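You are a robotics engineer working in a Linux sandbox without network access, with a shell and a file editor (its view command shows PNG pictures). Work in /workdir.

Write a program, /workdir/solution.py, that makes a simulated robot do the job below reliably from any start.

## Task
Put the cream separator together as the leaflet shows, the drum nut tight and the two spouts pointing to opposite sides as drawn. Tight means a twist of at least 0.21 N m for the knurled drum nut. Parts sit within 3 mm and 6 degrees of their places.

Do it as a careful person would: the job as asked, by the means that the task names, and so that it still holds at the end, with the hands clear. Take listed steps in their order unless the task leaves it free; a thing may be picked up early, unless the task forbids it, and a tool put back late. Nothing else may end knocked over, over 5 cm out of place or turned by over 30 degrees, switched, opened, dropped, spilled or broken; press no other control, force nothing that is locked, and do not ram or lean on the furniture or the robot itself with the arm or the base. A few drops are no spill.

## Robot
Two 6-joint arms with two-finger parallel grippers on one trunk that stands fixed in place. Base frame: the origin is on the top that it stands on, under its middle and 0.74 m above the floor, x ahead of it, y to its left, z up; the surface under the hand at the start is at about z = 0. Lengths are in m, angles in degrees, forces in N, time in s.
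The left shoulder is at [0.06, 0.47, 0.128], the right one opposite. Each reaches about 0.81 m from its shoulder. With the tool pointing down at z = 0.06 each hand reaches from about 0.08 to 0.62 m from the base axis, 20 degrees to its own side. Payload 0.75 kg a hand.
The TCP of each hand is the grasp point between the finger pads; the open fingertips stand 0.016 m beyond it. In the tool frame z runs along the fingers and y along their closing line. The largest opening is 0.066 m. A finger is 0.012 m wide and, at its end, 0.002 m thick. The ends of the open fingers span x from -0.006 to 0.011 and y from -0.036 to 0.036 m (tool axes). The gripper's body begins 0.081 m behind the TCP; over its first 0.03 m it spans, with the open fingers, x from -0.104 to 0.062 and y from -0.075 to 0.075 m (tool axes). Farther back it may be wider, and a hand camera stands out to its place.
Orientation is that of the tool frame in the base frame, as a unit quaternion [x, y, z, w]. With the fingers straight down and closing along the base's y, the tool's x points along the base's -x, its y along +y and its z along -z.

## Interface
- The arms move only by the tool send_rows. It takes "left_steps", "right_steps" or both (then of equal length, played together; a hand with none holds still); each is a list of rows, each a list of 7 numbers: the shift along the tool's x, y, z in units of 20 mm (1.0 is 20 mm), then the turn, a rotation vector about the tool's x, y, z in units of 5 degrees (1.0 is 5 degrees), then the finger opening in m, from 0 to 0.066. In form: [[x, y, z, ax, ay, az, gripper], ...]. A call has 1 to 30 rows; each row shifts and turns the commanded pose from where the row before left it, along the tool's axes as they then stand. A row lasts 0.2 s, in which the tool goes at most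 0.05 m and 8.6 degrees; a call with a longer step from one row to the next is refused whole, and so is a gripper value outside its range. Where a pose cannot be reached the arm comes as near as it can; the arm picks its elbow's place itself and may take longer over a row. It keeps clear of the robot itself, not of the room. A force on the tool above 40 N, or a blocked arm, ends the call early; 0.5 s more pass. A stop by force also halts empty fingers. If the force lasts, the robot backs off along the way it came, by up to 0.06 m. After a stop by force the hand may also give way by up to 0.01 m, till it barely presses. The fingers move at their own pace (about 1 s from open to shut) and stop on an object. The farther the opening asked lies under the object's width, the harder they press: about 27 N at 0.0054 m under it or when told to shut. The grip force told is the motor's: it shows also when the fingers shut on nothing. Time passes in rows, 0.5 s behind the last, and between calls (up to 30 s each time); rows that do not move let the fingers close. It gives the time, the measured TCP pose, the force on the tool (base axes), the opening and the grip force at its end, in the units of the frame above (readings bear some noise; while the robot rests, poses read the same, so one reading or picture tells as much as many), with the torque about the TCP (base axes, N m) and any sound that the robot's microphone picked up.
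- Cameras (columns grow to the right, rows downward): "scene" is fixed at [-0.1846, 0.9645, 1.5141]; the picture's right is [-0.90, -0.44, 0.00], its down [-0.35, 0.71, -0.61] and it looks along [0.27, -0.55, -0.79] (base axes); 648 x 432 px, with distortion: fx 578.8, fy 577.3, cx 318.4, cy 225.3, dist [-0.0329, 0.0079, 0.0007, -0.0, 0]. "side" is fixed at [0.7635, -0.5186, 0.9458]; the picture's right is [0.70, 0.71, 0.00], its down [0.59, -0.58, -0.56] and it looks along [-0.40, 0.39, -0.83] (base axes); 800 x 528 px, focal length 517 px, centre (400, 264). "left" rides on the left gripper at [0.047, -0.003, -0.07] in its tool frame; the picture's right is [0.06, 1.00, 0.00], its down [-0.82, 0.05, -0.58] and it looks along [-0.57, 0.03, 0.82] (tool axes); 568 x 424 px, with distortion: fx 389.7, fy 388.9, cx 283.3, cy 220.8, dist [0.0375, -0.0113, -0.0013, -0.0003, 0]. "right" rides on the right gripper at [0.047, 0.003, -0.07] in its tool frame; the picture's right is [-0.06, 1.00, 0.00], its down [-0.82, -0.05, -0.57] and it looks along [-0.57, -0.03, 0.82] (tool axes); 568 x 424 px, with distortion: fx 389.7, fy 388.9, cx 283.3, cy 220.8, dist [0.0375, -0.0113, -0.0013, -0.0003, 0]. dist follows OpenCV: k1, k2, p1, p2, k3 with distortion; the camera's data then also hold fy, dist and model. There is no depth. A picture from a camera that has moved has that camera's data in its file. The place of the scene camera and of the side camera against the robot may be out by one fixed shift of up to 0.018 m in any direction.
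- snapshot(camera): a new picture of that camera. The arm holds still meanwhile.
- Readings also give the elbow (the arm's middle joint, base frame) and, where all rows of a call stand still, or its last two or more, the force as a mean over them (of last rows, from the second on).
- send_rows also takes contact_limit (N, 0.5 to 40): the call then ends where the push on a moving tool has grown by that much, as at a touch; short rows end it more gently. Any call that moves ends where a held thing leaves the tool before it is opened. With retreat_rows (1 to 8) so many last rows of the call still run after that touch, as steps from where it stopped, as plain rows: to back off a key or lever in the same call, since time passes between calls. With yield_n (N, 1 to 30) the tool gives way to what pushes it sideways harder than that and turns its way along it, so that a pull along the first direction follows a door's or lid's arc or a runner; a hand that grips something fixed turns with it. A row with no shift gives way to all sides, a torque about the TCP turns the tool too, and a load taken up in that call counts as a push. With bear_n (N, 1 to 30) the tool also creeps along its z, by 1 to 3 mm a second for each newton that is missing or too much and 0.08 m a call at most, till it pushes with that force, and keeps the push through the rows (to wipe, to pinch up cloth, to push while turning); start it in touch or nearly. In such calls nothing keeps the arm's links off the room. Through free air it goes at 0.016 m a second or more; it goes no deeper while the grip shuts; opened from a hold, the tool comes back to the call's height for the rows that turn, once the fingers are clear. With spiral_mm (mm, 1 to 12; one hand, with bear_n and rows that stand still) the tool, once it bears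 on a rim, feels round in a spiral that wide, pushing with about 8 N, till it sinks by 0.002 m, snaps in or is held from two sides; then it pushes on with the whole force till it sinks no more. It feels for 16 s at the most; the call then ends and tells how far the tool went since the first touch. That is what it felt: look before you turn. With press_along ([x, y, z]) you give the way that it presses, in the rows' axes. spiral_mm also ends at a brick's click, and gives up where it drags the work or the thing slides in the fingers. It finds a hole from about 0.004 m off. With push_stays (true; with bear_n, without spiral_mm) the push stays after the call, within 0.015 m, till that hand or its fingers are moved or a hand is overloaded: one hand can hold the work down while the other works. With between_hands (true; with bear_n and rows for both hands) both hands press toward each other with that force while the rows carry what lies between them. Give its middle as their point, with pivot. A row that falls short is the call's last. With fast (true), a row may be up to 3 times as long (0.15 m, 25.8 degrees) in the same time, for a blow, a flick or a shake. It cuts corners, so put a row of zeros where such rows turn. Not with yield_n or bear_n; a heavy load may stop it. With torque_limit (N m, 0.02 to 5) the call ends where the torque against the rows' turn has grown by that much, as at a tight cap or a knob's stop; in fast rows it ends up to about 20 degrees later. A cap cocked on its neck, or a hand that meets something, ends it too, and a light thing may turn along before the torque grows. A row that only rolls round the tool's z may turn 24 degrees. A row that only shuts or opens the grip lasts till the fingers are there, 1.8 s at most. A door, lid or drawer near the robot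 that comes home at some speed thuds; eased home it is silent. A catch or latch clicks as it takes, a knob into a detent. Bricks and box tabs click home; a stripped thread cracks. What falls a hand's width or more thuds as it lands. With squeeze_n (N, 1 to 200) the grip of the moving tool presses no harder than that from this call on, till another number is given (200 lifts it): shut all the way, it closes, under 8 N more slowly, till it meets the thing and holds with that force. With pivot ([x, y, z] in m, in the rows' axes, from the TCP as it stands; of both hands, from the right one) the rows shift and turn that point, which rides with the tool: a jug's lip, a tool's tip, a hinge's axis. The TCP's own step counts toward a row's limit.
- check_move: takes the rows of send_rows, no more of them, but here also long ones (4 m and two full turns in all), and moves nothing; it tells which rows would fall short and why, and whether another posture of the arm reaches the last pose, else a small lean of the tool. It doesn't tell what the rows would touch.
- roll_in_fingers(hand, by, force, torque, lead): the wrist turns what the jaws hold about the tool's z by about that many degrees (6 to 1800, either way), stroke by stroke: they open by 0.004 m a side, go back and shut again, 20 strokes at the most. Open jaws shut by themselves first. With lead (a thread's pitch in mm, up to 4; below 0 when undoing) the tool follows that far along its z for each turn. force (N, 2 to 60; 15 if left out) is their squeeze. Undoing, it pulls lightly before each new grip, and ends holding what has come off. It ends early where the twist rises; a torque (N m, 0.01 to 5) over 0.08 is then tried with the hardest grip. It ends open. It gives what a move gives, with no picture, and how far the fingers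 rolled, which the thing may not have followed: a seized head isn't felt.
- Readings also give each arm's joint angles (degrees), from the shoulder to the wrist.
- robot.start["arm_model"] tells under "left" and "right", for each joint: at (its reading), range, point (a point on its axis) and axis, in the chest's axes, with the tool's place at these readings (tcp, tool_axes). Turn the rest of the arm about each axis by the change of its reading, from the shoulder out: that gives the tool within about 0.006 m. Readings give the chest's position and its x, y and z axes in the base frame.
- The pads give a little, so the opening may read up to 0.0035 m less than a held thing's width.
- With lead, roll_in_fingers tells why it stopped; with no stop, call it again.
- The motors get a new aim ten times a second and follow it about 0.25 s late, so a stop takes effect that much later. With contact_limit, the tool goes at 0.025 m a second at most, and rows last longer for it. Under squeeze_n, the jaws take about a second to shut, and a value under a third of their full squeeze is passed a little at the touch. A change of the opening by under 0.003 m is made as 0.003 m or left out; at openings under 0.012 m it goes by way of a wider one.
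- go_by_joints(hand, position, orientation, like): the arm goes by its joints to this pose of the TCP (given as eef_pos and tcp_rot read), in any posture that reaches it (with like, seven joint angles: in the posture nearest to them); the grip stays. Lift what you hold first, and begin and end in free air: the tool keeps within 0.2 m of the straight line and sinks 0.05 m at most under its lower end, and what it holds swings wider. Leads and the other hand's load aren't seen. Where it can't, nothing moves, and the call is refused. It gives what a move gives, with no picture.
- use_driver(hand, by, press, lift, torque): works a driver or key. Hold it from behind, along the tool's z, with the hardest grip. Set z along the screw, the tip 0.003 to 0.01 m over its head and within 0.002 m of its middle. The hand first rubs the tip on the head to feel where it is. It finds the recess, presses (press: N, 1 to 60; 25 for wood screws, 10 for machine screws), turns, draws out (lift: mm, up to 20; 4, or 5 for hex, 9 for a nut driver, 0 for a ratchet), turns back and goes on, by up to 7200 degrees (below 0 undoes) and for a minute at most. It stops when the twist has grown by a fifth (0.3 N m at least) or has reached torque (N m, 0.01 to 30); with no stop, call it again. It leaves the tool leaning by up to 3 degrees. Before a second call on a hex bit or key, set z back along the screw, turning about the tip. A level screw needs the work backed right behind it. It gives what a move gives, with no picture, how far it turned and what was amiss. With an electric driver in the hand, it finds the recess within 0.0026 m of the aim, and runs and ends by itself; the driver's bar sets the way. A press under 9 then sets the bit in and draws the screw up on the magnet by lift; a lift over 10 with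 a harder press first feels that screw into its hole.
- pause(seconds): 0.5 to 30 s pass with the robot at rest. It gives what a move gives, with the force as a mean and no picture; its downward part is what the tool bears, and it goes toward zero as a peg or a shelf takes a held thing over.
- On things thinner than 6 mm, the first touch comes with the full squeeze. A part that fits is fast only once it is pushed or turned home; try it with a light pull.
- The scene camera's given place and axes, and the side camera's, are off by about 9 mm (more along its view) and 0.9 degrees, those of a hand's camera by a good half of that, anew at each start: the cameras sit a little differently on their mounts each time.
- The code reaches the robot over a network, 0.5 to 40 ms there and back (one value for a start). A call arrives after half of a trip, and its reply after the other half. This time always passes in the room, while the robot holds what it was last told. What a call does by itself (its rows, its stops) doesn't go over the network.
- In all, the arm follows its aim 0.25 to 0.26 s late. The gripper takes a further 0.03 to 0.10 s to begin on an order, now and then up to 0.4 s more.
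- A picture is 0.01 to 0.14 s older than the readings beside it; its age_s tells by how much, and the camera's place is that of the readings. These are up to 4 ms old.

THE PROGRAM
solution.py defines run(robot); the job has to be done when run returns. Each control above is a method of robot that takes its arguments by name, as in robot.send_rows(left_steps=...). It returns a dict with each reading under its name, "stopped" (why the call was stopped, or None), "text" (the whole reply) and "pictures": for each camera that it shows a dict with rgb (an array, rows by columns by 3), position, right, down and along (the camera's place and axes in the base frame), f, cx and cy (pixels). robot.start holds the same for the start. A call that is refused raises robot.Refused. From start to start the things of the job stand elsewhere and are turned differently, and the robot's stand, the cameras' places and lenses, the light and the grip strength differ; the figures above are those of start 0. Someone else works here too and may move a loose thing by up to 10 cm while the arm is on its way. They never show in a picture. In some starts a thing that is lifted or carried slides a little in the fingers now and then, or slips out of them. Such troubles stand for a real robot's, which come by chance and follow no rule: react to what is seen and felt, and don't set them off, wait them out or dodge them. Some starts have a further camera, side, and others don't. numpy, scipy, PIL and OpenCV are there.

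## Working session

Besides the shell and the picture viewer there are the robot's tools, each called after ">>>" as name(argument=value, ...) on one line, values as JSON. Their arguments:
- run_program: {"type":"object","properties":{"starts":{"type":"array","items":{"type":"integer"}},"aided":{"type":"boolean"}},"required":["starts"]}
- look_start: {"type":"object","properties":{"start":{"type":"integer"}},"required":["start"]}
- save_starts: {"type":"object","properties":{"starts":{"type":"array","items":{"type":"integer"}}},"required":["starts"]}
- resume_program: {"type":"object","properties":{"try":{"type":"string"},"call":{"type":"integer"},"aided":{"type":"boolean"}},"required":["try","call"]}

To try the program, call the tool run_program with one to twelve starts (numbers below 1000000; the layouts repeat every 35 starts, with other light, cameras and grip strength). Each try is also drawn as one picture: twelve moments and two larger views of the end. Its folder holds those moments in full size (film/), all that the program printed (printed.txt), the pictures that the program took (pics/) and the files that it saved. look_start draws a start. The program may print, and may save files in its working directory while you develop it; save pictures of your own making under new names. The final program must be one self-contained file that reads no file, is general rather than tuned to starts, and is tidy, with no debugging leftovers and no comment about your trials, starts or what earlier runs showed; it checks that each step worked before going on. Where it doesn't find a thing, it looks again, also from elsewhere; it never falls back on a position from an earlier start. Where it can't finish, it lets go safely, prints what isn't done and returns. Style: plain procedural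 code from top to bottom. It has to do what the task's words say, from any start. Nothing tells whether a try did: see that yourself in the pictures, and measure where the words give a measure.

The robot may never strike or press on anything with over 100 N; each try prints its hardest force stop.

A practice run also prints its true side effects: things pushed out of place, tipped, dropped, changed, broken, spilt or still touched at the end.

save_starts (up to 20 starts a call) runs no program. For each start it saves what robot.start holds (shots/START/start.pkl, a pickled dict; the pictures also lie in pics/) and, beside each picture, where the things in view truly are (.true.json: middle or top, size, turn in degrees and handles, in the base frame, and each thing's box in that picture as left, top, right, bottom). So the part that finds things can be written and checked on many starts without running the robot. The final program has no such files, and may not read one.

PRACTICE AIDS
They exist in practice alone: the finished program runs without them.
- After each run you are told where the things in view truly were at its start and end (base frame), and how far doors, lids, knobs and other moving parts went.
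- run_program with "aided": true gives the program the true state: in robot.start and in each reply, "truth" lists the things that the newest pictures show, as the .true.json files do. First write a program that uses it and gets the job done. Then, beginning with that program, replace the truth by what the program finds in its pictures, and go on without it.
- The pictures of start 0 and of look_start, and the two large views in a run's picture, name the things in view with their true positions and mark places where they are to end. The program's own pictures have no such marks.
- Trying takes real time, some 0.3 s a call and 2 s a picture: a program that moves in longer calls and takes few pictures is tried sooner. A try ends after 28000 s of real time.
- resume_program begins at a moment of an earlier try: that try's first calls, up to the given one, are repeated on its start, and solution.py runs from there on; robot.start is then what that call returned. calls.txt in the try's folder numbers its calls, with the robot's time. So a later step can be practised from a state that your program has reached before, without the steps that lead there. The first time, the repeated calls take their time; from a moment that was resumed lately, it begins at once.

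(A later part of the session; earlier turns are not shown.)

```bash
cd /workdir; ls; wc -l src/*.py dev/*.py; cat src/10_head.py
```

```text
dev
pics
runs
shots
solution.py
src
start0
   157 src/10_head.py
    89 src/20_shapes.py
   242 src/30_vision.py
   118 src/40_motion.py
   126 src/50_model.py
   190 src/60_finding.py
    23 dev/acc.py
    82 dev/cal0.py
     9 dev/crop.py
    24 dev/dyn0.py
    24 dev/dyn1.py
    20 dev/dyn2.py
    41 dev/exp1.py
    34 dev/exp2.py
    41 dev/exp3.py
    25 dev/exp4.py
    18 dev/exp5.py
    60 dev/fing.py
   105 dev/geo.py
    27 dev/harness.py
    21 dev/kerr.py
    39 dev/kin.py
    14 dev/lay.py
    12 dev/leaf.py
    34 dev/logs.py
    15 dev/mont.py
    13 dev/plot.py
    38 dev/quant.py
    14 dev/rect.py
    74 dev/shapes.py
    10 dev/t1.py
    25 dev/t2.py
    15 dev/t3.py
    11 dev/t4.py
    53 dev/t5.py
    34 dev/t6.py
    52 dev/vis0.py
  1929 total
"""Puts the cream separator together.

All parts are found and measured by fitting their outlines in the pictures of the hand cameras.
The same fits calibrate the arms. Lengths are in mm and angles in radians unless a name or a
comment says otherwise; a pose is a 4 x 4 matrix.
"""
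from types import SimpleNamespace as Record

import cv2
import numpy as np
from scipy.spatial.transform import Rotation

DEG = np.pi / 180
X, Y, Z = np.eye(3)
HANDS = ("left", "right")


# ---------------------------------------------------------------------------------------------
# Poses and kinematics

SHOULDER = {"left": np.array([60.0, 470.0, 128.0]), "right": np.array([60.0, -470.0, 128.0])}
JOINT_SIGNS = {"left": np.array([-1, 1, 1, -1, 1, -1]), "right": np.ones(6)}
UPPER_ARM = np.array([60.0, 0.0, 300.0])
FOREARM = 300.0
WRIST_TO_TOOL = 199.7
JOINT_RANGE = np.array([[-170, -100, 16, -165, 12, -170], [170, 67, 172, 165, 123, 170]]) * DEG


def frame(position=(0, 0, 0), rotation=np.eye(3)):
    pose = np.eye(4)
    pose[:3, :3], pose[:3, 3] = rotation, position
    return pose


def turn(vector):
    """The rotation matrix of a rotation vector."""
    return cv2.Rodrigues(np.array(vector, float))[0]


def turn_between(start, end):
    """The rotation vector, in outer axes, that takes one pose's axes to another's."""
    return Rotation.from_matrix(end[:3, :3] @ start[:3, :3].T).as_rotvec()


def moved(pose, shift=(0, 0, 0), spin=(0, 0, 0)):
    """The pose shifted, and turned about its own origin, both in outer axes."""
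    return frame(pose[:3, 3] + shift, turn(spin) @ pose[:3, :3])


def carry(pose, points):
    return points @ pose[:3, :3].T + pose[:3, 3]


def local(pose, points):
    return (points - pose[:3, 3]) @ pose[:3, :3]


def invert(pose):
    return np.linalg.inv(pose)


def length(vectors):
    return np.linalg.norm(vectors, axis=-1)


def unit(vectors):
    return vectors / np.maximum(length(vectors), 1e-12)[..., None]


def wrap(angle):
    return (angle + np.pi) % (2 * np.pi) - np.pi


def yaw_of(pose):
    return np.arctan2(pose[1, 0] - pose[0, 1], pose[0, 0] + pose[1, 1])


def lean_of(pose):
    return np.arccos(np.clip(pose[2, 2], -1, 1))


def pointing(yaw, tilt):
    """Tool axes with a level closing line and the fingers tilted from straight down toward yaw."""
    return turn(yaw * Z) @ turn((np.pi - tilt) * Y)


def grid(*axes):
    return np.stack(np.meshgrid(*axes, indexing="ij"), -1).reshape(-1, len(axes)).astype(float)


def span(half, step):
    count = int(round(half / step))
    return np.arange(-count, count + 1) * step


def chain(hand, q):
    """The tool's pose at these joint angles, each joint's axis, and a point on each axis."""
    waist = turn(q[0] * Z)
    upper = waist @ turn(q[1] * Y)
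    fore = upper @ turn(q[2] * Y)
    rolled = fore @ turn(q[3] * Z)
    tool = rolled @ turn(q[4] * Y) @ turn(q[5] * Z)
    shoulder = SHOULDER[hand]
    elbow = shoulder + upper @ UPPER_ARM
    wrist = elbow + FOREARM * fore[:, 2]
    axes = np.array([Z, waist[:, 1], waist[:, 1], fore[:, 2], rolled[:, 1], tool[:, 2]])
    points = np.array([shoulder, shoulder, elbow, wrist, wrist, wrist])
    return frame(wrist + WRIST_TO_TOOL * tool[:, 2], tool), axes, points


def unchain(hand, pose):
    """The joint angles for a tool pose, elbow up; None where the arm is too short."""
    wrist = pose[:3, 3] - WRIST_TO_TOOL * pose[:3, 2] - SHOULDER[hand]
    upper, crook = length(UPPER_ARM), np.arctan2(UPPER_ARM[0], UPPER_ARM[2])
    cosine = (wrist @ wrist - upper ** 2 - FOREARM ** 2) / (2 * upper * FOREARM)
    if abs(cosine) > 1:
        return None
    bend = np.arccos(cosine)
    waist = np.arctan2(wrist[1], wrist[0])
    rise = (np.arctan2(length(wrist[:2]), wrist[2])
            - np.arctan2(FOREARM * np.sin(bend), upper + FOREARM * cosine))
    rest = (turn(waist * Z) @ turn((rise + bend) * Y)).T @ pose[:3, :3]
    return np.array([waist, rise - crook, bend + crook, np.arctan2(rest[1, 2], rest[0, 2]),
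                     np.arccos(np.clip(rest[2, 2], -1, 1)), np.arctan2(rest[2, 1], -rest[2, 0])])


def tool_pose(arm, q=None):
    """Where the tool truly is, by the arm's calibration."""
    return arm.stand @ chain(arm.hand, arm.read + arm.offsets if q is None else q)[0]


def joints_for(arm, pose):
    """The true joint angles that put the tool at this pose; None if they are out of range."""
    q = unchain(arm.hand, invert(arm.stand) @ pose)
    return q if q is not None and joint_room(arm, q) > 0 else None


def joint_room(arm, q):
    """How far the nearest joint is from the end of its range."""
    read = q - arm.offsets
    return min((read - JOINT_RANGE[0]).min(), (JOINT_RANGE[1] - read).min(), q[2] - 26 * DEG)


def read_pose(reading, hand):
    return frame(1000 * np.array(reading[hand + "_eef_pos"]),
                 Rotation.from_quat(reading[hand + "_tcp_rot"]).as_matrix())


def read_joints(reading, hand):
    """The joint readings, made finer with the help of the pose reading."""
    q = np.array(reading[hand + "_joint angles"])[[0, 1, 3, 4, 5, 6]] * DEG * JOINT_SIGNS[hand]
    pose, axes, points = chain(hand, q)
    told = read_pose(reading, hand)
    rows = np.vstack([np.cross(axes, pose[:3, 3] - points).T, axes.T * 900, np.eye(6) * 1200])
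    gaps = np.r_[told[:3, 3] - pose[:3, 3], turn_between(pose, told) * 900, np.zeros(6)]
    return q + np.linalg.lstsq(rows * np.r_[[10] * 3, [1] * 9][:, None],
                               gaps * np.r_[[10] * 3, [1] * 9], rcond=None)[0]
```

```bash
cd /workdir; cat src/20_shapes.py; cat src/30_vision.py
```

```text
# ---------------------------------------------------------------------------------------------
# Shapes: a profile (radius, height) that is turned about the z axis, or straight edges

def shape(colour, profile=(), faint=(), edges=(), rest=0.0):
    """faint: profile corners that make no edge in a picture; rest: height where it is laid out."""
    profile = np.array(profile, float).reshape(-1, 2)
    radius, height = np.nanmax(profile, 0, initial=0)
    return Record(colour=colour, profile=profile, faint=faint, rest=rest, radius=radius, height=height,
                  edges=np.array(edges, float).reshape(-1, 2, 3), distances=None)


def stacked(things):
    """One shape for things that sit on each other, in the frame of the first."""
    profile, faint = [], []
    for thing in things:
        faint += [len(profile) + index for index in thing.shape.faint]
        profile += [*(thing.shape.profile + [0, thing.pose[2, 3] - things[0].pose[2, 3]]), [np.nan] * 2]
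    return shape(things[-1].shape.colour, profile, faint)


def polyline(*corners):
    return list(zip(corners, corners[1:]))


def mirrored(edges):
    return edges + [[(x, -y, z) for x, y, z in edge] for edge in edges]


def arc(radius, height, start, end, centre=(0, 0)):
    return polyline(*[(centre[0] + radius * np.cos(angle), centre[1] + radius * np.sin(angle), height)
                      for angle in np.linspace(start, end, 7) * DEG])


def finger_corners(opening):
    """The outline of the finger on the tool's +y side, as its hand's camera sees it."""
    corners = np.array([[15.0, 15.1, -15], [8.8, 1.55, 16.1], [8.8, 0.05, 16.1], [-1.0, -0.1, 15.9],
                        [-17.85, 4.6, -30]])
    return corners + Y * opening / 2


SHAPES = {
    "base": shape("red", [(72, 0), (72, 5.5), (70.1, 7.9), (62, 7.9), (53.05, 64.9), (46.6, 64.9),
                          (46.7, 70), (45, 72), (41.9, 72), (42.1, 64.8), (14.1, 65), (14.15, 67),
                          (0, 67)], faint=(7, 10)),
    "bottom": shape("white", [(15, 0), (15, 15), (32, 15), (32.15, 21), (26, 21), (26.1, 23.7),
                              (7, 24), (7, 87), (5.9, 88.5), (5.6, 99), (5, 100), (0, 100)]),
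    "seal": shape("black", [(29.85, 0.25), (29.85, 3.8), (26.2, 3.8), (26.2, 0.25), (29.85, 0.25)],
                  faint=(4,), rest=16),
    "distributor": shape("white", [(25, 0), (25.1, 1.8), (13.4, 15.4), (10, 15.3), (10.1, 53.1),
                                   (9.5, 54), (7.1, 54), (7.2, 0)], faint=(5,)),
    "disc": shape("white", [(25.5, 0), (25.55, 1.2), (13.85, 14.8), (10.4, 14.8), (10.4, 13.5), (24, 0.1)],
                  faint=(4, 5), rest=21),
    "top disc": shape("yellow", [(25.4, 0), (25.45, 1.0), (13.7, 14.2), (13.8, 22.9), (10.3, 22.9),
                                 (10.4, 14), (24, 0.1)], faint=(5, 6), rest=21),
    "hood": shape("white", [(31.1, 0), (31.1, 37), (18, 52.1), (18.1, 62.1), (7.15, 62.1), (7.2, 58)],
                  faint=(5,)),
    "nut": shape("yellow", [(16, 0), (16.05, 13.95), (6, 14), (6, 0)]),
    "skim spout": shape("blue", [(51.1, 0), (51.1, 59.9), (46.9, 60), (46.6, 65.1), (45.1, 67), (43.3, 66.9),
                                 (43.5, 55.5), (46.9, 55), (47, 38.7), (35.8, 38.5), (36, 35.5)]),
    "cream spout": shape("yellow", [(51.1, 0), (51.15, 45.8), (47, 46), (46.6, 51.2), (45.1, 53),
                                    (43.3, 52.8), (43.5, 41.4), (46.9, 41), (47.1, 24.3), (36, 21.4),
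                                    (36.2, 19)], faint=(10,)),
    "chamber": shape("white", [(51, 0), (51.05, 38.2), (46.85, 38), (47, 12.2), (24.3, 12), (24.5, 19.6),
                               (21.6, 19.4), (22, 12), (0, 12)]),
    "float": shape("orange", [(20, 0), (20.1, 9.6), (7.8, 9.6), (8, 22.9), (0, 23)]),
    "bowl": shape("white", [(46.5, 0), (46.5, 8), (86, 35.5), (86, 72.3), (82.3, 72.3), (82.3, 35.6),
                            (48, 10.1), (11, 10.2), (11, 28), (6, 28), (6, 10)], faint=(10,)),
    "tap": shape("black", [(5.1, 0), (5.2, 59), (10.9, 59.1), (11, 80), (9.8, 81.4), (0, 81.4)], faint=(4,)),
    "holder": shape("white", [(26, 0), (26.1, 5.3), (10.9, 7), (11.1, 27.6), (6.1, 27.6), (6, 5)], faint=(5,)),
    "peg": shape("blue", [(14, 0), (14, 22), (10, 36), (0, 36)]),
    "seal stand": shape("white", [(50, 0), (50, 6), (40, 16), (0, 16)]),
    "arm foot": shape("black", [(110, 0), (110, 20), (80, 20), (80, 200), (0, 200)]),
    "pole": shape("black", [(52, 0), (52, 90), (25, 90), (25, 500)]),
}

# Edges that tell how a thing is turned about its axis
LEAFLET_UP = np.array([np.sin(27 * DEG), 0, np.cos(27 * DEG)])
MARKS = {
    "base": mirrored(arc(3.6, 10.5, 0, 360, (47.3, 47.3)) + arc(3.6, 10.5, 0, 360, (-47.3, 47.3))
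                     + arc(59.8, 23, 152, 180) + arc(57.2, 39, 152, 180)
                     + [[(-52.8, 28.1, 23), (-50.5, 26.9, 39)]]),
    "skim spout": mirrored([[(53, y, 50), (115, y, 41)] for y in (6.3, 9)]),
    "cream spout": mirrored([[(53, y, 35), (115, y, 26)] for y in (6.3, 9)]),
    "seal": mirrored([[(-33, y, 16), (33, y, 16)] for y in (14.5, 21.5)]
                     + polyline((-34, 0, 5), (-34, 38, 5), (34, 38, 5), (34, 0, 5))),
    "leaflet": mirrored(polyline((0, 0, 2), (0, 210, 2), 210 * Y + 290 * LEAFLET_UP)),
}


# ---------------------------------------------------------------------------------------------
# Fitting shapes in pictures

def make_view(picture):
    rgb = picture["rgb"]
    told = frame(1000 * np.array(picture["position"]), Rotation.from_matrix(
        np.array([picture["right"], picture["down"], picture["along"]]).T).as_matrix())
    return Record(rgb=rgb, told=told, pose=told, directions=None, colours=None, adjusted=False,
                  image=cv2.GaussianBlur(np.sqrt(rgb.astype(np.float32) + 4) * 8, (0, 0), 0.6),
                  focal=np.array([picture["f"], picture.get("fy", picture["f"])]),
                  centre=np.array([picture["cx"], picture["cy"]]),
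                  lens=np.array(picture.get("dist", np.zeros(5))),
                  size=np.array(rgb.shape[1::-1]), covered=np.zeros(rgb.shape[:2], np.uint8))


def project(view, points):
    seen = local(view.pose, points)
    depth = np.maximum(seen[..., 2], 1.0)
    x, y = np.clip(seen[..., 0] / depth, -9, 9), np.clip(seen[..., 1] / depth, -9, 9)
    k1, k2, p1, p2, k3 = view.lens
    r2 = np.minimum(x * x + y * y, 1.5)
    gain = 1 + r2 * (k1 + r2 * (k2 + r2 * k3))
    return view.centre + view.focal * np.stack([x * gain + 2 * p1 * x * y + p2 * (r2 + 2 * x * x),
                                                y * gain + 2 * p2 * x * y + p1 * (r2 + 2 * y * y)], -1)


def pixel_motion(view, points):
    """For each point, the 2 x 3 matrix that tells how its pixel moves when it does."""
    seen = local(view.pose, points)
    slope = seen[:, :2] / seen[:, 2:]
    axes = view.pose[:3, :3].T
    return (axes[:2] - slope[:, :, None] * axes[2]) * (view.focal / seen[:, 2:])[:, :, None]


def pixels_on_level(view, pixels, height):
    """Where the rays of these pixels meet a level plane."""
    rays = np.c_[(pixels - view.centre) / view.focal, np.ones(len(pixels))] @ view.pose[:3, :3].T
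    eye = view.pose[:3, 3]
    return eye + rays * ((height - eye[2]) / np.minimum(rays[:, 2], -1e-3))[:, None]


def in_sight(view, pixels, border=4):
    inside = ((pixels > border) & (pixels < view.size - 1 - border)).all(-1)
    column, row = pixels[inside].astype(int).T
    inside[inside] = view.covered[row, column] == 0
    return inside


def hidden_by(profile, points, eye):
    """Which points a turned profile hides from the eye; all in the profile's own frame."""
    rays = unit(eye - points)
    rays[np.abs(rays[:, 2]) < 1e-4, 2] = 1e-4
    (r, z), (dr, dz) = profile[:-1].T, np.diff(profile, axis=0).T
    t0, t1 = (z - points[:, 2:]) / rays[:, 2:], dz / rays[:, 2:]
    x0, y0 = points[:, :1] + t0 * rays[:, :1], points[:, 1:2] + t0 * rays[:, 1:2]
    x1, y1 = t1 * rays[:, :1], t1 * rays[:, 1:2]
    a, b, c = x1 * x1 + y1 * y1 - dr * dr + 1e-30, x0 * x1 + y0 * y1 - r * dr, x0 * x0 + y0 * y0 - r * r
    square = b * b - a * c
    root = np.sqrt(np.maximum(square, 0))
    hit = np.zeros(square.shape, bool)
    for s in ((root - b) / a, (-root - b) / a):
        hit |= (square > 0) & (s >= 0) & (s <= 1) & (t0 + s * t1 > 0.5)
    return hit.any(1)


def outline(form, eye, spacing):
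    """Points on the edges that a shape shows to the eye, and their tangents, in its own frame."""
    points, tangents = [], []
    reach, bearing = max(length(eye[:2]), 1e-6), np.arctan2(eye[1], eye[0])
    for index, (r, z) in enumerate(form.profile):
        if r > 0 and index not in form.faint:
            count = int(np.clip(2 * np.pi * r / spacing, 10, 120))
            angles = bearing + (np.arange(count) + 0.5) * 2 * np.pi / count
            cos, sin = np.cos(angles), np.sin(angles)
            points.append(np.stack([r * cos, r * sin, np.full(count, z)], 1))
            tangents.append(np.stack([-sin, cos, np.zeros(count)], 1))
    lines = list(form.edges)
    for (r0, z0), (r1, z1) in zip(form.profile, form.profile[1:]):
        if z1 - z0 > 2.5:
            cosine = (r0 + (r1 - r0) * (eye[2] - z0) / (z1 - z0)) / reach
            for angle in bearing + np.array([-1, 1]) * np.arccos(cosine) if abs(cosine) < 1 else ():
                side = np.array([np.cos(angle), np.sin(angle), 0])
                lines.append((r0 * side + z0 * Z, r1 * side + z1 * Z))
    for start, end in lines:
        along, ray = end - start, unit(eye - start)
        count = int(np.clip(length(along - ray * (along @ ray)) / spacing, 1, 60))
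        points.append(start + along * ((np.arange(count) + 0.5) / count)[:, None])
        tangents.append(np.tile(unit(along), (count, 1)))
    points, tangents = np.vstack(points), np.vstack(tangents)
    shown = ~hidden_by(form.profile, points, eye) if len(form.profile) else slice(None)
    return points[shown], tangents[shown]


def unhidden(points, eye, others):
    """Which points no other thing hides from the eye."""
    shown = np.ones(len(points), bool)
    rays = eye - points
    for other in others:
        form = other.shape
        offset = carry(other.pose, Z * form.height / 2) - points
        along = np.clip((offset * rays).sum(1) / (rays * rays).sum(1), 0, 1)
        near = shown & (length(offset - along[:, None] * rays) < np.hypot(form.radius, form.height / 2))
        if near.any() and len(form.profile):
            shown[near] = ~hidden_by(form.profile, local(other.pose, points[near]), local(other.pose, eye))
    return shown


def visible_edges(view, form, pose, others=(), pixel_step=3.0):
    """Edge points of a shape that the picture should show, their normals in the picture, and the
    share of its outline that they make up."""
    eye = view.pose[:3, 3]
    spacing = pixel_step * length(carry(pose, Z * form.height / 2) - eye) / view.focal[0]
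    points, tangents = outline(form, local(pose, eye), spacing)
    total = max(len(points), 1)
    points, tangents = carry(pose, points), tangents @ pose[:3, :3].T
    keep = in_sight(view, project(view, points)) & (local(view.pose, points)[:, 2] > 10)
    keep[keep] = unhidden(points[keep], eye, others)
    points, tangents = points[keep], tangents[keep]
    along = unit(project(view, points + 0.1 * tangents) - project(view, points))
    return points, along[:, ::-1] * [1, -1], len(points) / total


def direction_maps(view):
    """For each of twelve directions, how clearly each pixel lies on an edge across it."""
    if view.directions is None:
        gx, gy = cv2.Sobel(view.image, -1, 1, 0, scale=0.125), cv2.Sobel(view.image, -1, 0, 1, scale=0.125)
        xx, xy, yy = (cv2.transform(product, np.ones((1, 3))) for product in (gx * gx, gx * gy, gy * gy))
        power = xx + yy
        strength = power / (power + 0.5 * cv2.GaussianBlur(power, (0, 0), 2.5) + 2) * (view.covered == 0)
        angle = (np.arctan2(2 * xy, xx - yy) * (128 / np.pi)).round().astype(int).astype(np.uint8)
        maps = []
        for index in range(12):
            table = (255 * np.cos(np.pi * (np.arange(256) / 256 - index / 12)) ** 8).astype(np.float32)
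            maps.append(cv2.GaussianBlur(strength * cv2.LUT(angle, table), (0, 0), 1.1).astype(np.uint8))
        view.directions = np.stack(maps)
        view.directions[:, [0, -1]] = view.directions[:, :, [0, -1]] = 0
    return view.directions


def colour_maps(view):
    """Which pixels have each of the parts' colours, against the grey of the table."""
    if view.colours is None:
        rgb = cv2.GaussianBlur(view.rgb, (0, 0), 0.8) + np.float32(6)
        sample = rgb[::6, ::6][view.covered[::6, ::6] == 0]
        tint = sample.max(1) / sample.min(1)
        grey = np.median(sample[tint < max(1.35, np.quantile(tint, 0.2))], axis=0)
        r, g, b = cv2.split(rgb / grey)
        view.colours = {"red": (r > 1.45 * g) & (g < 1.3 * b), "orange": (r > 1.3 * g) & (g > 1.2 * b),
                        "yellow": (g > 1.25 * b) & (r > 0.9 * g) & (r < 1.55 * g), "blue": b > 1.3 * r}
        plain = ~np.any(list(view.colours.values()), axis=0)
        view.colours.update(black=plain & (g < 0.7), white=plain & (g > 0.5))
    return view.colours


def colour_share(view, form, fit):
    """The share of a fit's edges that have the shape's colour on one side at least."""
    sides = [np.clip(fit.pixels + k * fit.normals + 0.5, 0, view.size - 1).astype(int) for k in (-2, 2)]
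    mask = colour_maps(view)[form.colour]
    return np.mean(np.any([mask[side[:, 1], side[:, 0]] for side in sides], axis=0))


def edge_scores(view, points, normals, shifts):
    """For each shift of the points, how well they lie on edges of the picture (0 to 1)."""
    maps = direction_maps(view)
    layers = np.round(np.arctan2(normals[:, 1], normals[:, 0]) * 12 / np.pi).astype(np.int32) % 12
    start, motion = project(view, points) + 0.5, pixel_motion(view, points)
    column, row = (np.clip((shifts @ motion[:, k].T + start[:, k]).astype(np.int32), 0, view.size[k] - 1)
                   for k in (0, 1))
    return maps.ravel()[(layers * view.size[1] + row) * view.size[0] + column].mean(1) / 255


def best_pose(view, form, poses, shifts, others=()):
    """The best of these poses, each tried with all these shifts, and its score."""
    best, top = poses[0], 0.0
    for pose in poses:
        points, normals, _ = visible_edges(view, form, pose, others, 6.0)
        if len(points) >= 10:
            every = len(points) // 100 + 1
            scores = edge_scores(view, points[::every], normals[::every], shifts)
            if scores.max() > top:
                best, top = moved(pose, shifts[scores.argmax()]), scores.max()
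    return best, top


def sight_shifts(view, pose, across, along):
    """A grid of shifts across and along the line of sight, about a pixel and a half apart."""
    ray = pose[:3, 3] - view.pose[:3, 3]
    step = max(1.5 * length(ray) / view.focal[0], across / 14)
    side = unit(np.cross(ray, view.pose[:3, 1]))
    axes = np.array([side, np.cross(unit(ray), side), unit(ray)])
    return grid(span(across, step), span(across, step), span(along, 4 * step)) @ axes


def find_edges(view, pixels, normals, width):
    """For each pixel, the offset along its normal to the most likely edge, and that edge's strength."""
    offsets = span(np.ceil(2.5 * width) + 1, 0.5)
    line = pixels[:, None] + offsets[:, None] * normals[:, None]
    beside = (normals[:, ::-1] * [1, -1])[:, None]
    colours = sum(cv2.remap(view.image, (line + k * beside).astype(np.float32), None, cv2.INTER_LINEAR,
                            borderMode=cv2.BORDER_REPLICATE) for k in (-1, 0, 1)) / 3
    change = length(colours[:, 2:] - colours[:, :-2])
    before, middle, after = change[:, :-2], change[:, 1:-1], change[:, 2:]
    offsets = offsets[2:-2]
    merit = ((middle >= after) & (middle > before)) * np.sqrt(middle) * np.exp(-0.5 * (offsets / width) ** 2)
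    pick = np.arange(len(pixels)), merit.argmax(1)
    a, b, c = before[pick], middle[pick], after[pick]
    fine = np.clip(0.25 * (a - c) / np.minimum(a - 2 * b + c, -1e-6), -0.5, 0.5)
    return offsets[pick[1]] + fine, b * (merit[pick] > 0)


def spread(shift, spin):
    """The covariance of a pose that is unsure by so much along and about each axis."""
    return np.diag(np.r_[np.ones(3) * shift, np.ones(3) * spin] ** 2)


def fit_pose(view, form, pose, others=(), slack=spread(3.0, 2 * DEG), widths=(2.0, 1.5, 1.0, 1.0),
             expected=None):
    """Draws a shape's pose onto the picture's edges, held near the expected pose by its slack.
    Gives None if too little of it is in sight."""
    start = pose if expected is None else expected
    stiffness = np.linalg.inv(slack)
    for index, width in enumerate(widths):
        if index % 2 == 0:
            points, normals, share = visible_edges(view, form, pose, others)
            if len(points) < 20:
                return None
            own = local(pose, points)
        points = carry(pose, own)
        offsets, strength = find_edges(view, project(view, points), normals, width)
        weights = 2 * np.clip((strength - 2) / 8, 0, 1) / (1 + (offsets / (0.7 * width)) ** 2) ** 2
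        shift = np.einsum("ni,nij->nj", normals, pixel_motion(view, points))
        rows = np.c_[shift, np.cross(points - pose[:3, 3], shift)]
        information, pull = rows.T @ (rows * weights[:, None]), rows.T @ (weights * offsets)
        back = np.r_[start[:3, 3] - pose[:3, 3], turn_between(pose, start)]
        step = np.linalg.solve(information + stiffness, pull + stiffness @ back)
        pose = moved(pose, step[:3], step[3:])
    rest = np.linalg.solve(information + stiffness / 30, pull - information @ step)
    return Record(pose=pose, unbiased=moved(pose, rest[:3], rest[3:]), information=information,
                  share=share, pixels=project(view, carry(pose, own)), normals=normals,
                  quality=np.mean((np.abs(offsets - rows @ step) < 0.8) & (strength > 3)))
```

```bash
cd /workdir; cat src/40_motion.py; cat src/50_model.py
```

```text
# ---------------------------------------------------------------------------------------------
# Moving the soft arms

WIDE = 66.0
SAG = np.array([0, -0.22, -0.11, -1.0, -0.7, 0]) * DEG        # per N m of weight on the joint
FRICTION = np.array([0.17, 0.49, 0.82, 0.16, 0.33, 0.23]) * DEG
FRICTION_PER_LOAD = np.array([0, 0.1, -0.09, 0, 0, 0]) * DEG
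ROW_SHIFT, ROW_TURN = 48.0, 8.3 * DEG


def make_arm(hand):
    return Record(hand=hand, offsets=np.zeros(6), stand=np.eye(4), told_mount=None, seen_mount=None, mount=None,
                  errors=np.zeros(17), read=None, width=WIDE, force=None, command=None,
                  trail=np.zeros((2, 6)), opening=WIDE, held=None, hold=None)


def take_reading(w, reading):
    for hand, arm in w.arms.items():
        arm.read = read_joints(reading, hand)
        arm.width = 1000 * reading[hand + "_gripper_width"]
        arm.force = np.array(reading[hand + "_force"])
    return reading


def trailing(arm, q):
    """How far each joint's aim has to be ahead of the joint to move it backward and forward."""
    pose, axes, points = chain(arm.hand, q)
    shoulder, elbow, wrist = points[1:4]
    centres = np.array([(shoulder + elbow) / 2, (elbow + wrist) / 2, wrist + 80 * pose[:3, 2]])
    masses = np.array([0.8, 0.7, 0.8]) * (np.arange(3) >= np.array([[3], [0], [1], [2], [2], [3]]))
    levers = np.einsum("jm,jmk->jk", masses, centres - points[:, None]) / 1000
    load = (np.cross(levers, -9.81 * Z) * axes).sum(1)
    friction = FRICTION + FRICTION_PER_LOAD * np.abs(load)
    return SAG * load + np.array([-friction, friction]) + arm.trail


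def aim_at(w, arm, pose):
    """Goes to a pose, as the arm reads it, close by. After that the arm's aim is known."""
    take_reading(w, w.robot.go_by_joints(
        hand=arm.hand, position=(pose[:3, 3] / 1000).tolist(),
        orientation=Rotation.from_matrix(pose[:3, :3]).as_quat().tolist()))
    arm.command = pose


def send_poses(w, arm, poses, **options):
    """Sends the arm's aim through these poses. Tells why it was stopped, if it was."""
    rows = []
    for pose in poses:
        shift, spin = pose[:3, 3] - arm.command[:3, 3], turn_between(arm.command, pose)
        count = int(max(length(shift) / ROW_SHIFT, length(spin) / ROW_TURN)) + 1
        for _ in range(count):
            axes = arm.command[:3, :3]
            rows.append(np.r_[shift @ axes / 20 / count, spin @ axes / (5 * DEG) / count,
                              arm.opening / 1000].tolist())
            arm.command = moved(arm.command, shift / count, spin / count)
    for first in range(0, len(rows), 30):
        reading = w.robot.send_rows(**{arm.hand + "_steps": rows[first:first + 30]}, **options)
        if take_reading(w, reading)["stopped"]:
            return reading["stopped"]
    return None


def drive(w, arm, path, free=True, **options):
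    """Takes the arm through these true joint angles, aiming ahead by what each joint trails.
    In free air it learns from where the arm ends. Tells why it was stopped, if it was."""
    before, anchor, side, aims = arm.read, arm.read, np.zeros(6), []
    for q in path:
        goal = q - arm.offsets
        going = np.abs(goal - anchor) > 0.012 * DEG
        side, anchor = np.where(going, np.sign(goal - anchor), side), np.where(going, goal, anchor)
        back, forth = trailing(arm, goal)
        aims.append(goal + (forth + back) / 2 + side * (forth - back) / 2)
    stopped = send_poses(w, arm, [chain(arm.hand, aim)[0] for aim in aims + aims[-1:]], **options)
    if free and not stopped:
        miss = (goal - arm.read) * np.abs(side)
        far = np.abs(goal - before).max() > 3 * DEG
        arm.trail += 0.8 * miss * np.where([side < 0, side > 0], 1.0, 0.5 if far else 0.0)
    return stopped


def eased(count):
    """Shares of a way for so many rows, with a soft start and end."""
    speeds = np.minimum(np.minimum(np.arange(count) + 0.7, np.arange(count)[::-1] + 0.35), 2)
    return np.cumsum(speeds) / speeds.sum()


def joint_path(arm, start, end, pace=34.0):
    """Joint angles from start to end, moving all joints evenly."""
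    poses = [tool_pose(arm, start + (end - start) * share) for share in np.linspace(0, 1, 5)]
    far = sum(max(length(b[:3, 3] - a[:3, 3]) / pace, length(turn_between(a, b)) / (7 * DEG))
              for a, b in zip(poses, poses[1:]))
    return [start + (end - start) * share for share in eased(int(far + 2.5))]


def straight_path(arm, start, end, pace):
    """Joint angles along the straight line between two tool poses; None if it is out of reach."""
    shift, spin = end[:3, 3] - start[:3, 3], turn_between(start, end)
    far = max(length(shift) / pace, length(spin) / (7 * DEG))
    path = [unchain(arm.hand, invert(arm.stand) @ moved(start, shift * share, spin * share))
            for share in eased(int(far + 2.2))]
    return None if any(q is None for q in path) else path


def glide(w, arm, pose, pace=15.0, free=True, **options):
    """Moves the tool straight to a pose."""
    return drive(w, arm, straight_path(arm, tool_pose(arm), pose, pace), free, **options)


def settle(w, arm, pose, tolerance=0.3, tries=4):
    """Corrects what is left after a move, until the tool is at the pose."""
    for _ in range(tries):
        now = tool_pose(arm)
        miss = (pose[:3, 3] - now[:3, 3]) * [1, 1, 0.6]
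        if length(miss) < tolerance and length(turn_between(now, pose)) < 1.2 * tolerance * DEG:
            return
        glide(w, arm, pose, 5.0)


# ---------------------------------------------------------------------------------------------
# Calibrating the arms on what their cameras see

ERROR_SIZES = np.r_[[3 * DEG] * 6, [4.0] * 3, [0.4 * DEG] * 2, [0.3] * 3, [0.2 * DEG] * 3]
PLAY = np.array([0.06, 0.06, 0.08, 0.1, 0.1, 0.1]) * DEG      # what a joint differs from view to view


def find_mount(arm, picture, reading):
    """Measures where the hand's camera sits, from the open fingers in its picture."""
    view = make_view(picture)
    arm.told_mount = view.pose = invert(chain(arm.hand, read_joints(reading, arm.hand))[0]) @ view.told
    fingers = shape("black", edges=mirrored(polyline(*finger_corners(arm.width))))
    pose, _ = best_pose(view, fingers, [frame(shift) for shift in grid(*[span(16, 8)] * 3)],
                        grid(*[span(4.2, 0.6)] * 3))
    fit = fit_pose(view, fingers, pose, slack=spread(5.0, 0.4 * DEG), widths=(2, 2, 1.5, 1, 1, 1))
    arm.seen_mount = arm.mount = invert(fit.pose) @ arm.told_mount
    return fit.quality


def finger_cover(view, arm):
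    """The pixels that the hand's own fingers cover."""
    bare = Record(**{**vars(view), "pose": arm.mount})
    corners = finger_corners(arm.width)
    flare = corners[0] + [[0, 60, -40], [3, 60, -14], [3, 6.3, -14]]
    root = corners[-1] + np.array([[-9, 2.5, -24], [0, 60, -24]])
    cover = np.zeros(view.rgb.shape[:2], np.uint8)
    for side in (1, -1):
        pixels = project(bare, np.vstack([flare, corners, root]) * [1, side, 1])
        cv2.fillPoly(cover, [pixels.round().astype(np.int32)], 1)
    return cv2.dilate(cover, cv2.getStructuringElement(cv2.MORPH_ELLIPSE, (9, 9)))


def hand_view(arm, picture):
    view = make_view(picture)
    view.arm, view.q = arm, unchain(arm.hand, view.told @ invert(arm.told_mount))
    view.play, view.sightings = np.zeros(6), []
    view.pose, view.covered = camera_pose(view)[0], finger_cover(view, arm)
    return view


def camera_pose(view):
    """Where the camera was by the calibration, and its twist for each of the arm's errors."""
    arm = view.arm
    tool, axes, points = chain(arm.hand, view.q + arm.errors[:6] + view.play)
    tool = arm.stand @ tool
    camera = tool @ arm.mount
    turns = np.vstack([axes @ arm.stand[:3, :3].T, X, Y, tool[:3, :3].T])
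    pivots = np.vstack([carry(arm.stand, points), [SHOULDER[arm.hand]] * 2, [camera[:3, 3]] * 3])
    twists = np.zeros((17, 6))
    twists[np.r_[:6, 9:11, 14:17]] = np.c_[np.cross(pivots, turns), turns]
    twists[6:9, :3], twists[11:14, :3] = np.eye(3), tool[:3, :3].T
    return camera, twists


def add_sighting(view, thing, fit):
    """Keeps a fit as a measurement in the camera's axes, no surer than shapes are known."""
    ray = fit.pose[:3, 3] - view.pose[:3, 3]
    floor = spread(0.1 + 0.0004 * length(ray), 0.25 * DEG)
    floor[:3, :3] += np.outer(ray, ray) * 0.004 ** 2
    weight = np.linalg.solve(np.eye(6) + fit.information @ floor, fit.information)
    axes = np.kron(np.eye(2), view.pose[:3, :3])
    view.sightings.append(Record(thing=thing, pose=invert(view.pose) @ fit.unbiased,
                                 weight=axes.T @ weight @ axes, trust=1.0))


def calibrate(w, rounds=2):
    """Adjusts the arms' errors and the places of the things that were seen standing."""
    views = [view for view in w.views if view.sightings]
    things = list({id(s.thing): s.thing for view in views for s in view.sightings}.values())
    column = {id(thing): 34 + 2 * index for index, thing in enumerate(things)}
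    size = 34 + 2 * len(things)
    prior = np.r_[ERROR_SIZES, ERROR_SIZES, [300.0] * (size - 34)] ** -2
    for _ in range(rounds):
        matrix, pull, plays = np.diag(prior), np.zeros(size), []
        pull[:34] = -prior[:34] * np.r_[w.arms["left"].errors, w.arms["right"].errors]
        for view in views:
            view.pose, twists = camera_pose(view)
            axes = np.kron(np.eye(2), view.pose[:3, :3])
            used = np.r_[17 * HANDS.index(view.arm.hand) + np.arange(17),
                         [column[id(s.thing)] + k for s in view.sightings for k in (0, 1)]]
            block, force = np.zeros((len(used),) * 2), np.zeros(len(used))
            for index, sighting in enumerate(view.sightings):
                pose = view.pose @ sighting.pose
                gap = np.r_[sighting.thing.pose[:3, 3] - pose[:3, 3], pose[1, 2], -pose[0, 2], 0]
                rows = np.zeros((len(used), 6))
                rows[:17] = twists
                rows[:17, :3] += np.cross(twists[:, 3:], pose[:3, 3])
                rows[17 + 2 * index:19 + 2 * index, :2] = -np.eye(2)
                weight = axes @ sighting.weight @ axes.T
                if view.adjusted:
                    sighting.trust = 1 / (1 + gap @ weight @ gap / 16)
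                weighted = rows @ weight * sighting.trust
                block, force = block + weighted @ rows.T, force + weighted @ gap
            play = np.linalg.solve(block[:6, :6] + np.diag(PLAY ** -2),
                                   np.c_[force[:6] - view.play / PLAY ** 2, block[:6]])
            matrix[np.ix_(used, used)] += block - block[:, :6] @ play[:, 1:]
            pull[used] += force - block[:, :6] @ play[:, 0]
            plays.append((used, play))
        spreads = np.linalg.inv(matrix)
        step = spreads @ pull
        for view, (used, play) in zip(views, plays):
            view.play, view.adjusted = view.play + play[:, 0] - play[:, 1:] @ step[used], True
        for thing in things:
            thing.pose[:2, 3] += step[column[id(thing)]:][:2]
        for index, arm in enumerate(w.arms.values()):
            own = slice(17 * index, 17 * index + 17)
            errors = arm.errors = arm.errors + step[own]
            shoulder = frame(SHOULDER[arm.hand])
            arm.stand = moved(shoulder, errors[6:9], np.r_[errors[9:11], 0]) @ invert(shoulder)
            arm.mount = moved(arm.seen_mount, errors[11:14], errors[14:17])
    w.spreads, w.columns = spreads, column
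    for view in w.views:
        view.pose = camera_pose(view)[0]
        view.arm.offsets = view.arm.errors[:6] + view.play


def doubt(w, view, thing):
    """How far a thing may be from where a view should show it, by what the calibration knows."""
    twists = camera_pose(view)[1]
    rows = np.zeros((len(w.spreads), 3))
    rows[17 * HANDS.index(view.arm.hand):][:17] = twists[:, :3] + np.cross(twists[:, 3:], thing.pose[:3, 3])
    if id(thing) in w.columns:
        rows[w.columns[id(thing)]:][:2, :2] = -np.eye(2)
    return 2 + 2.5 * np.sqrt(np.linalg.eigvalsh(rows.T @ w.spreads @ rows).max())
```

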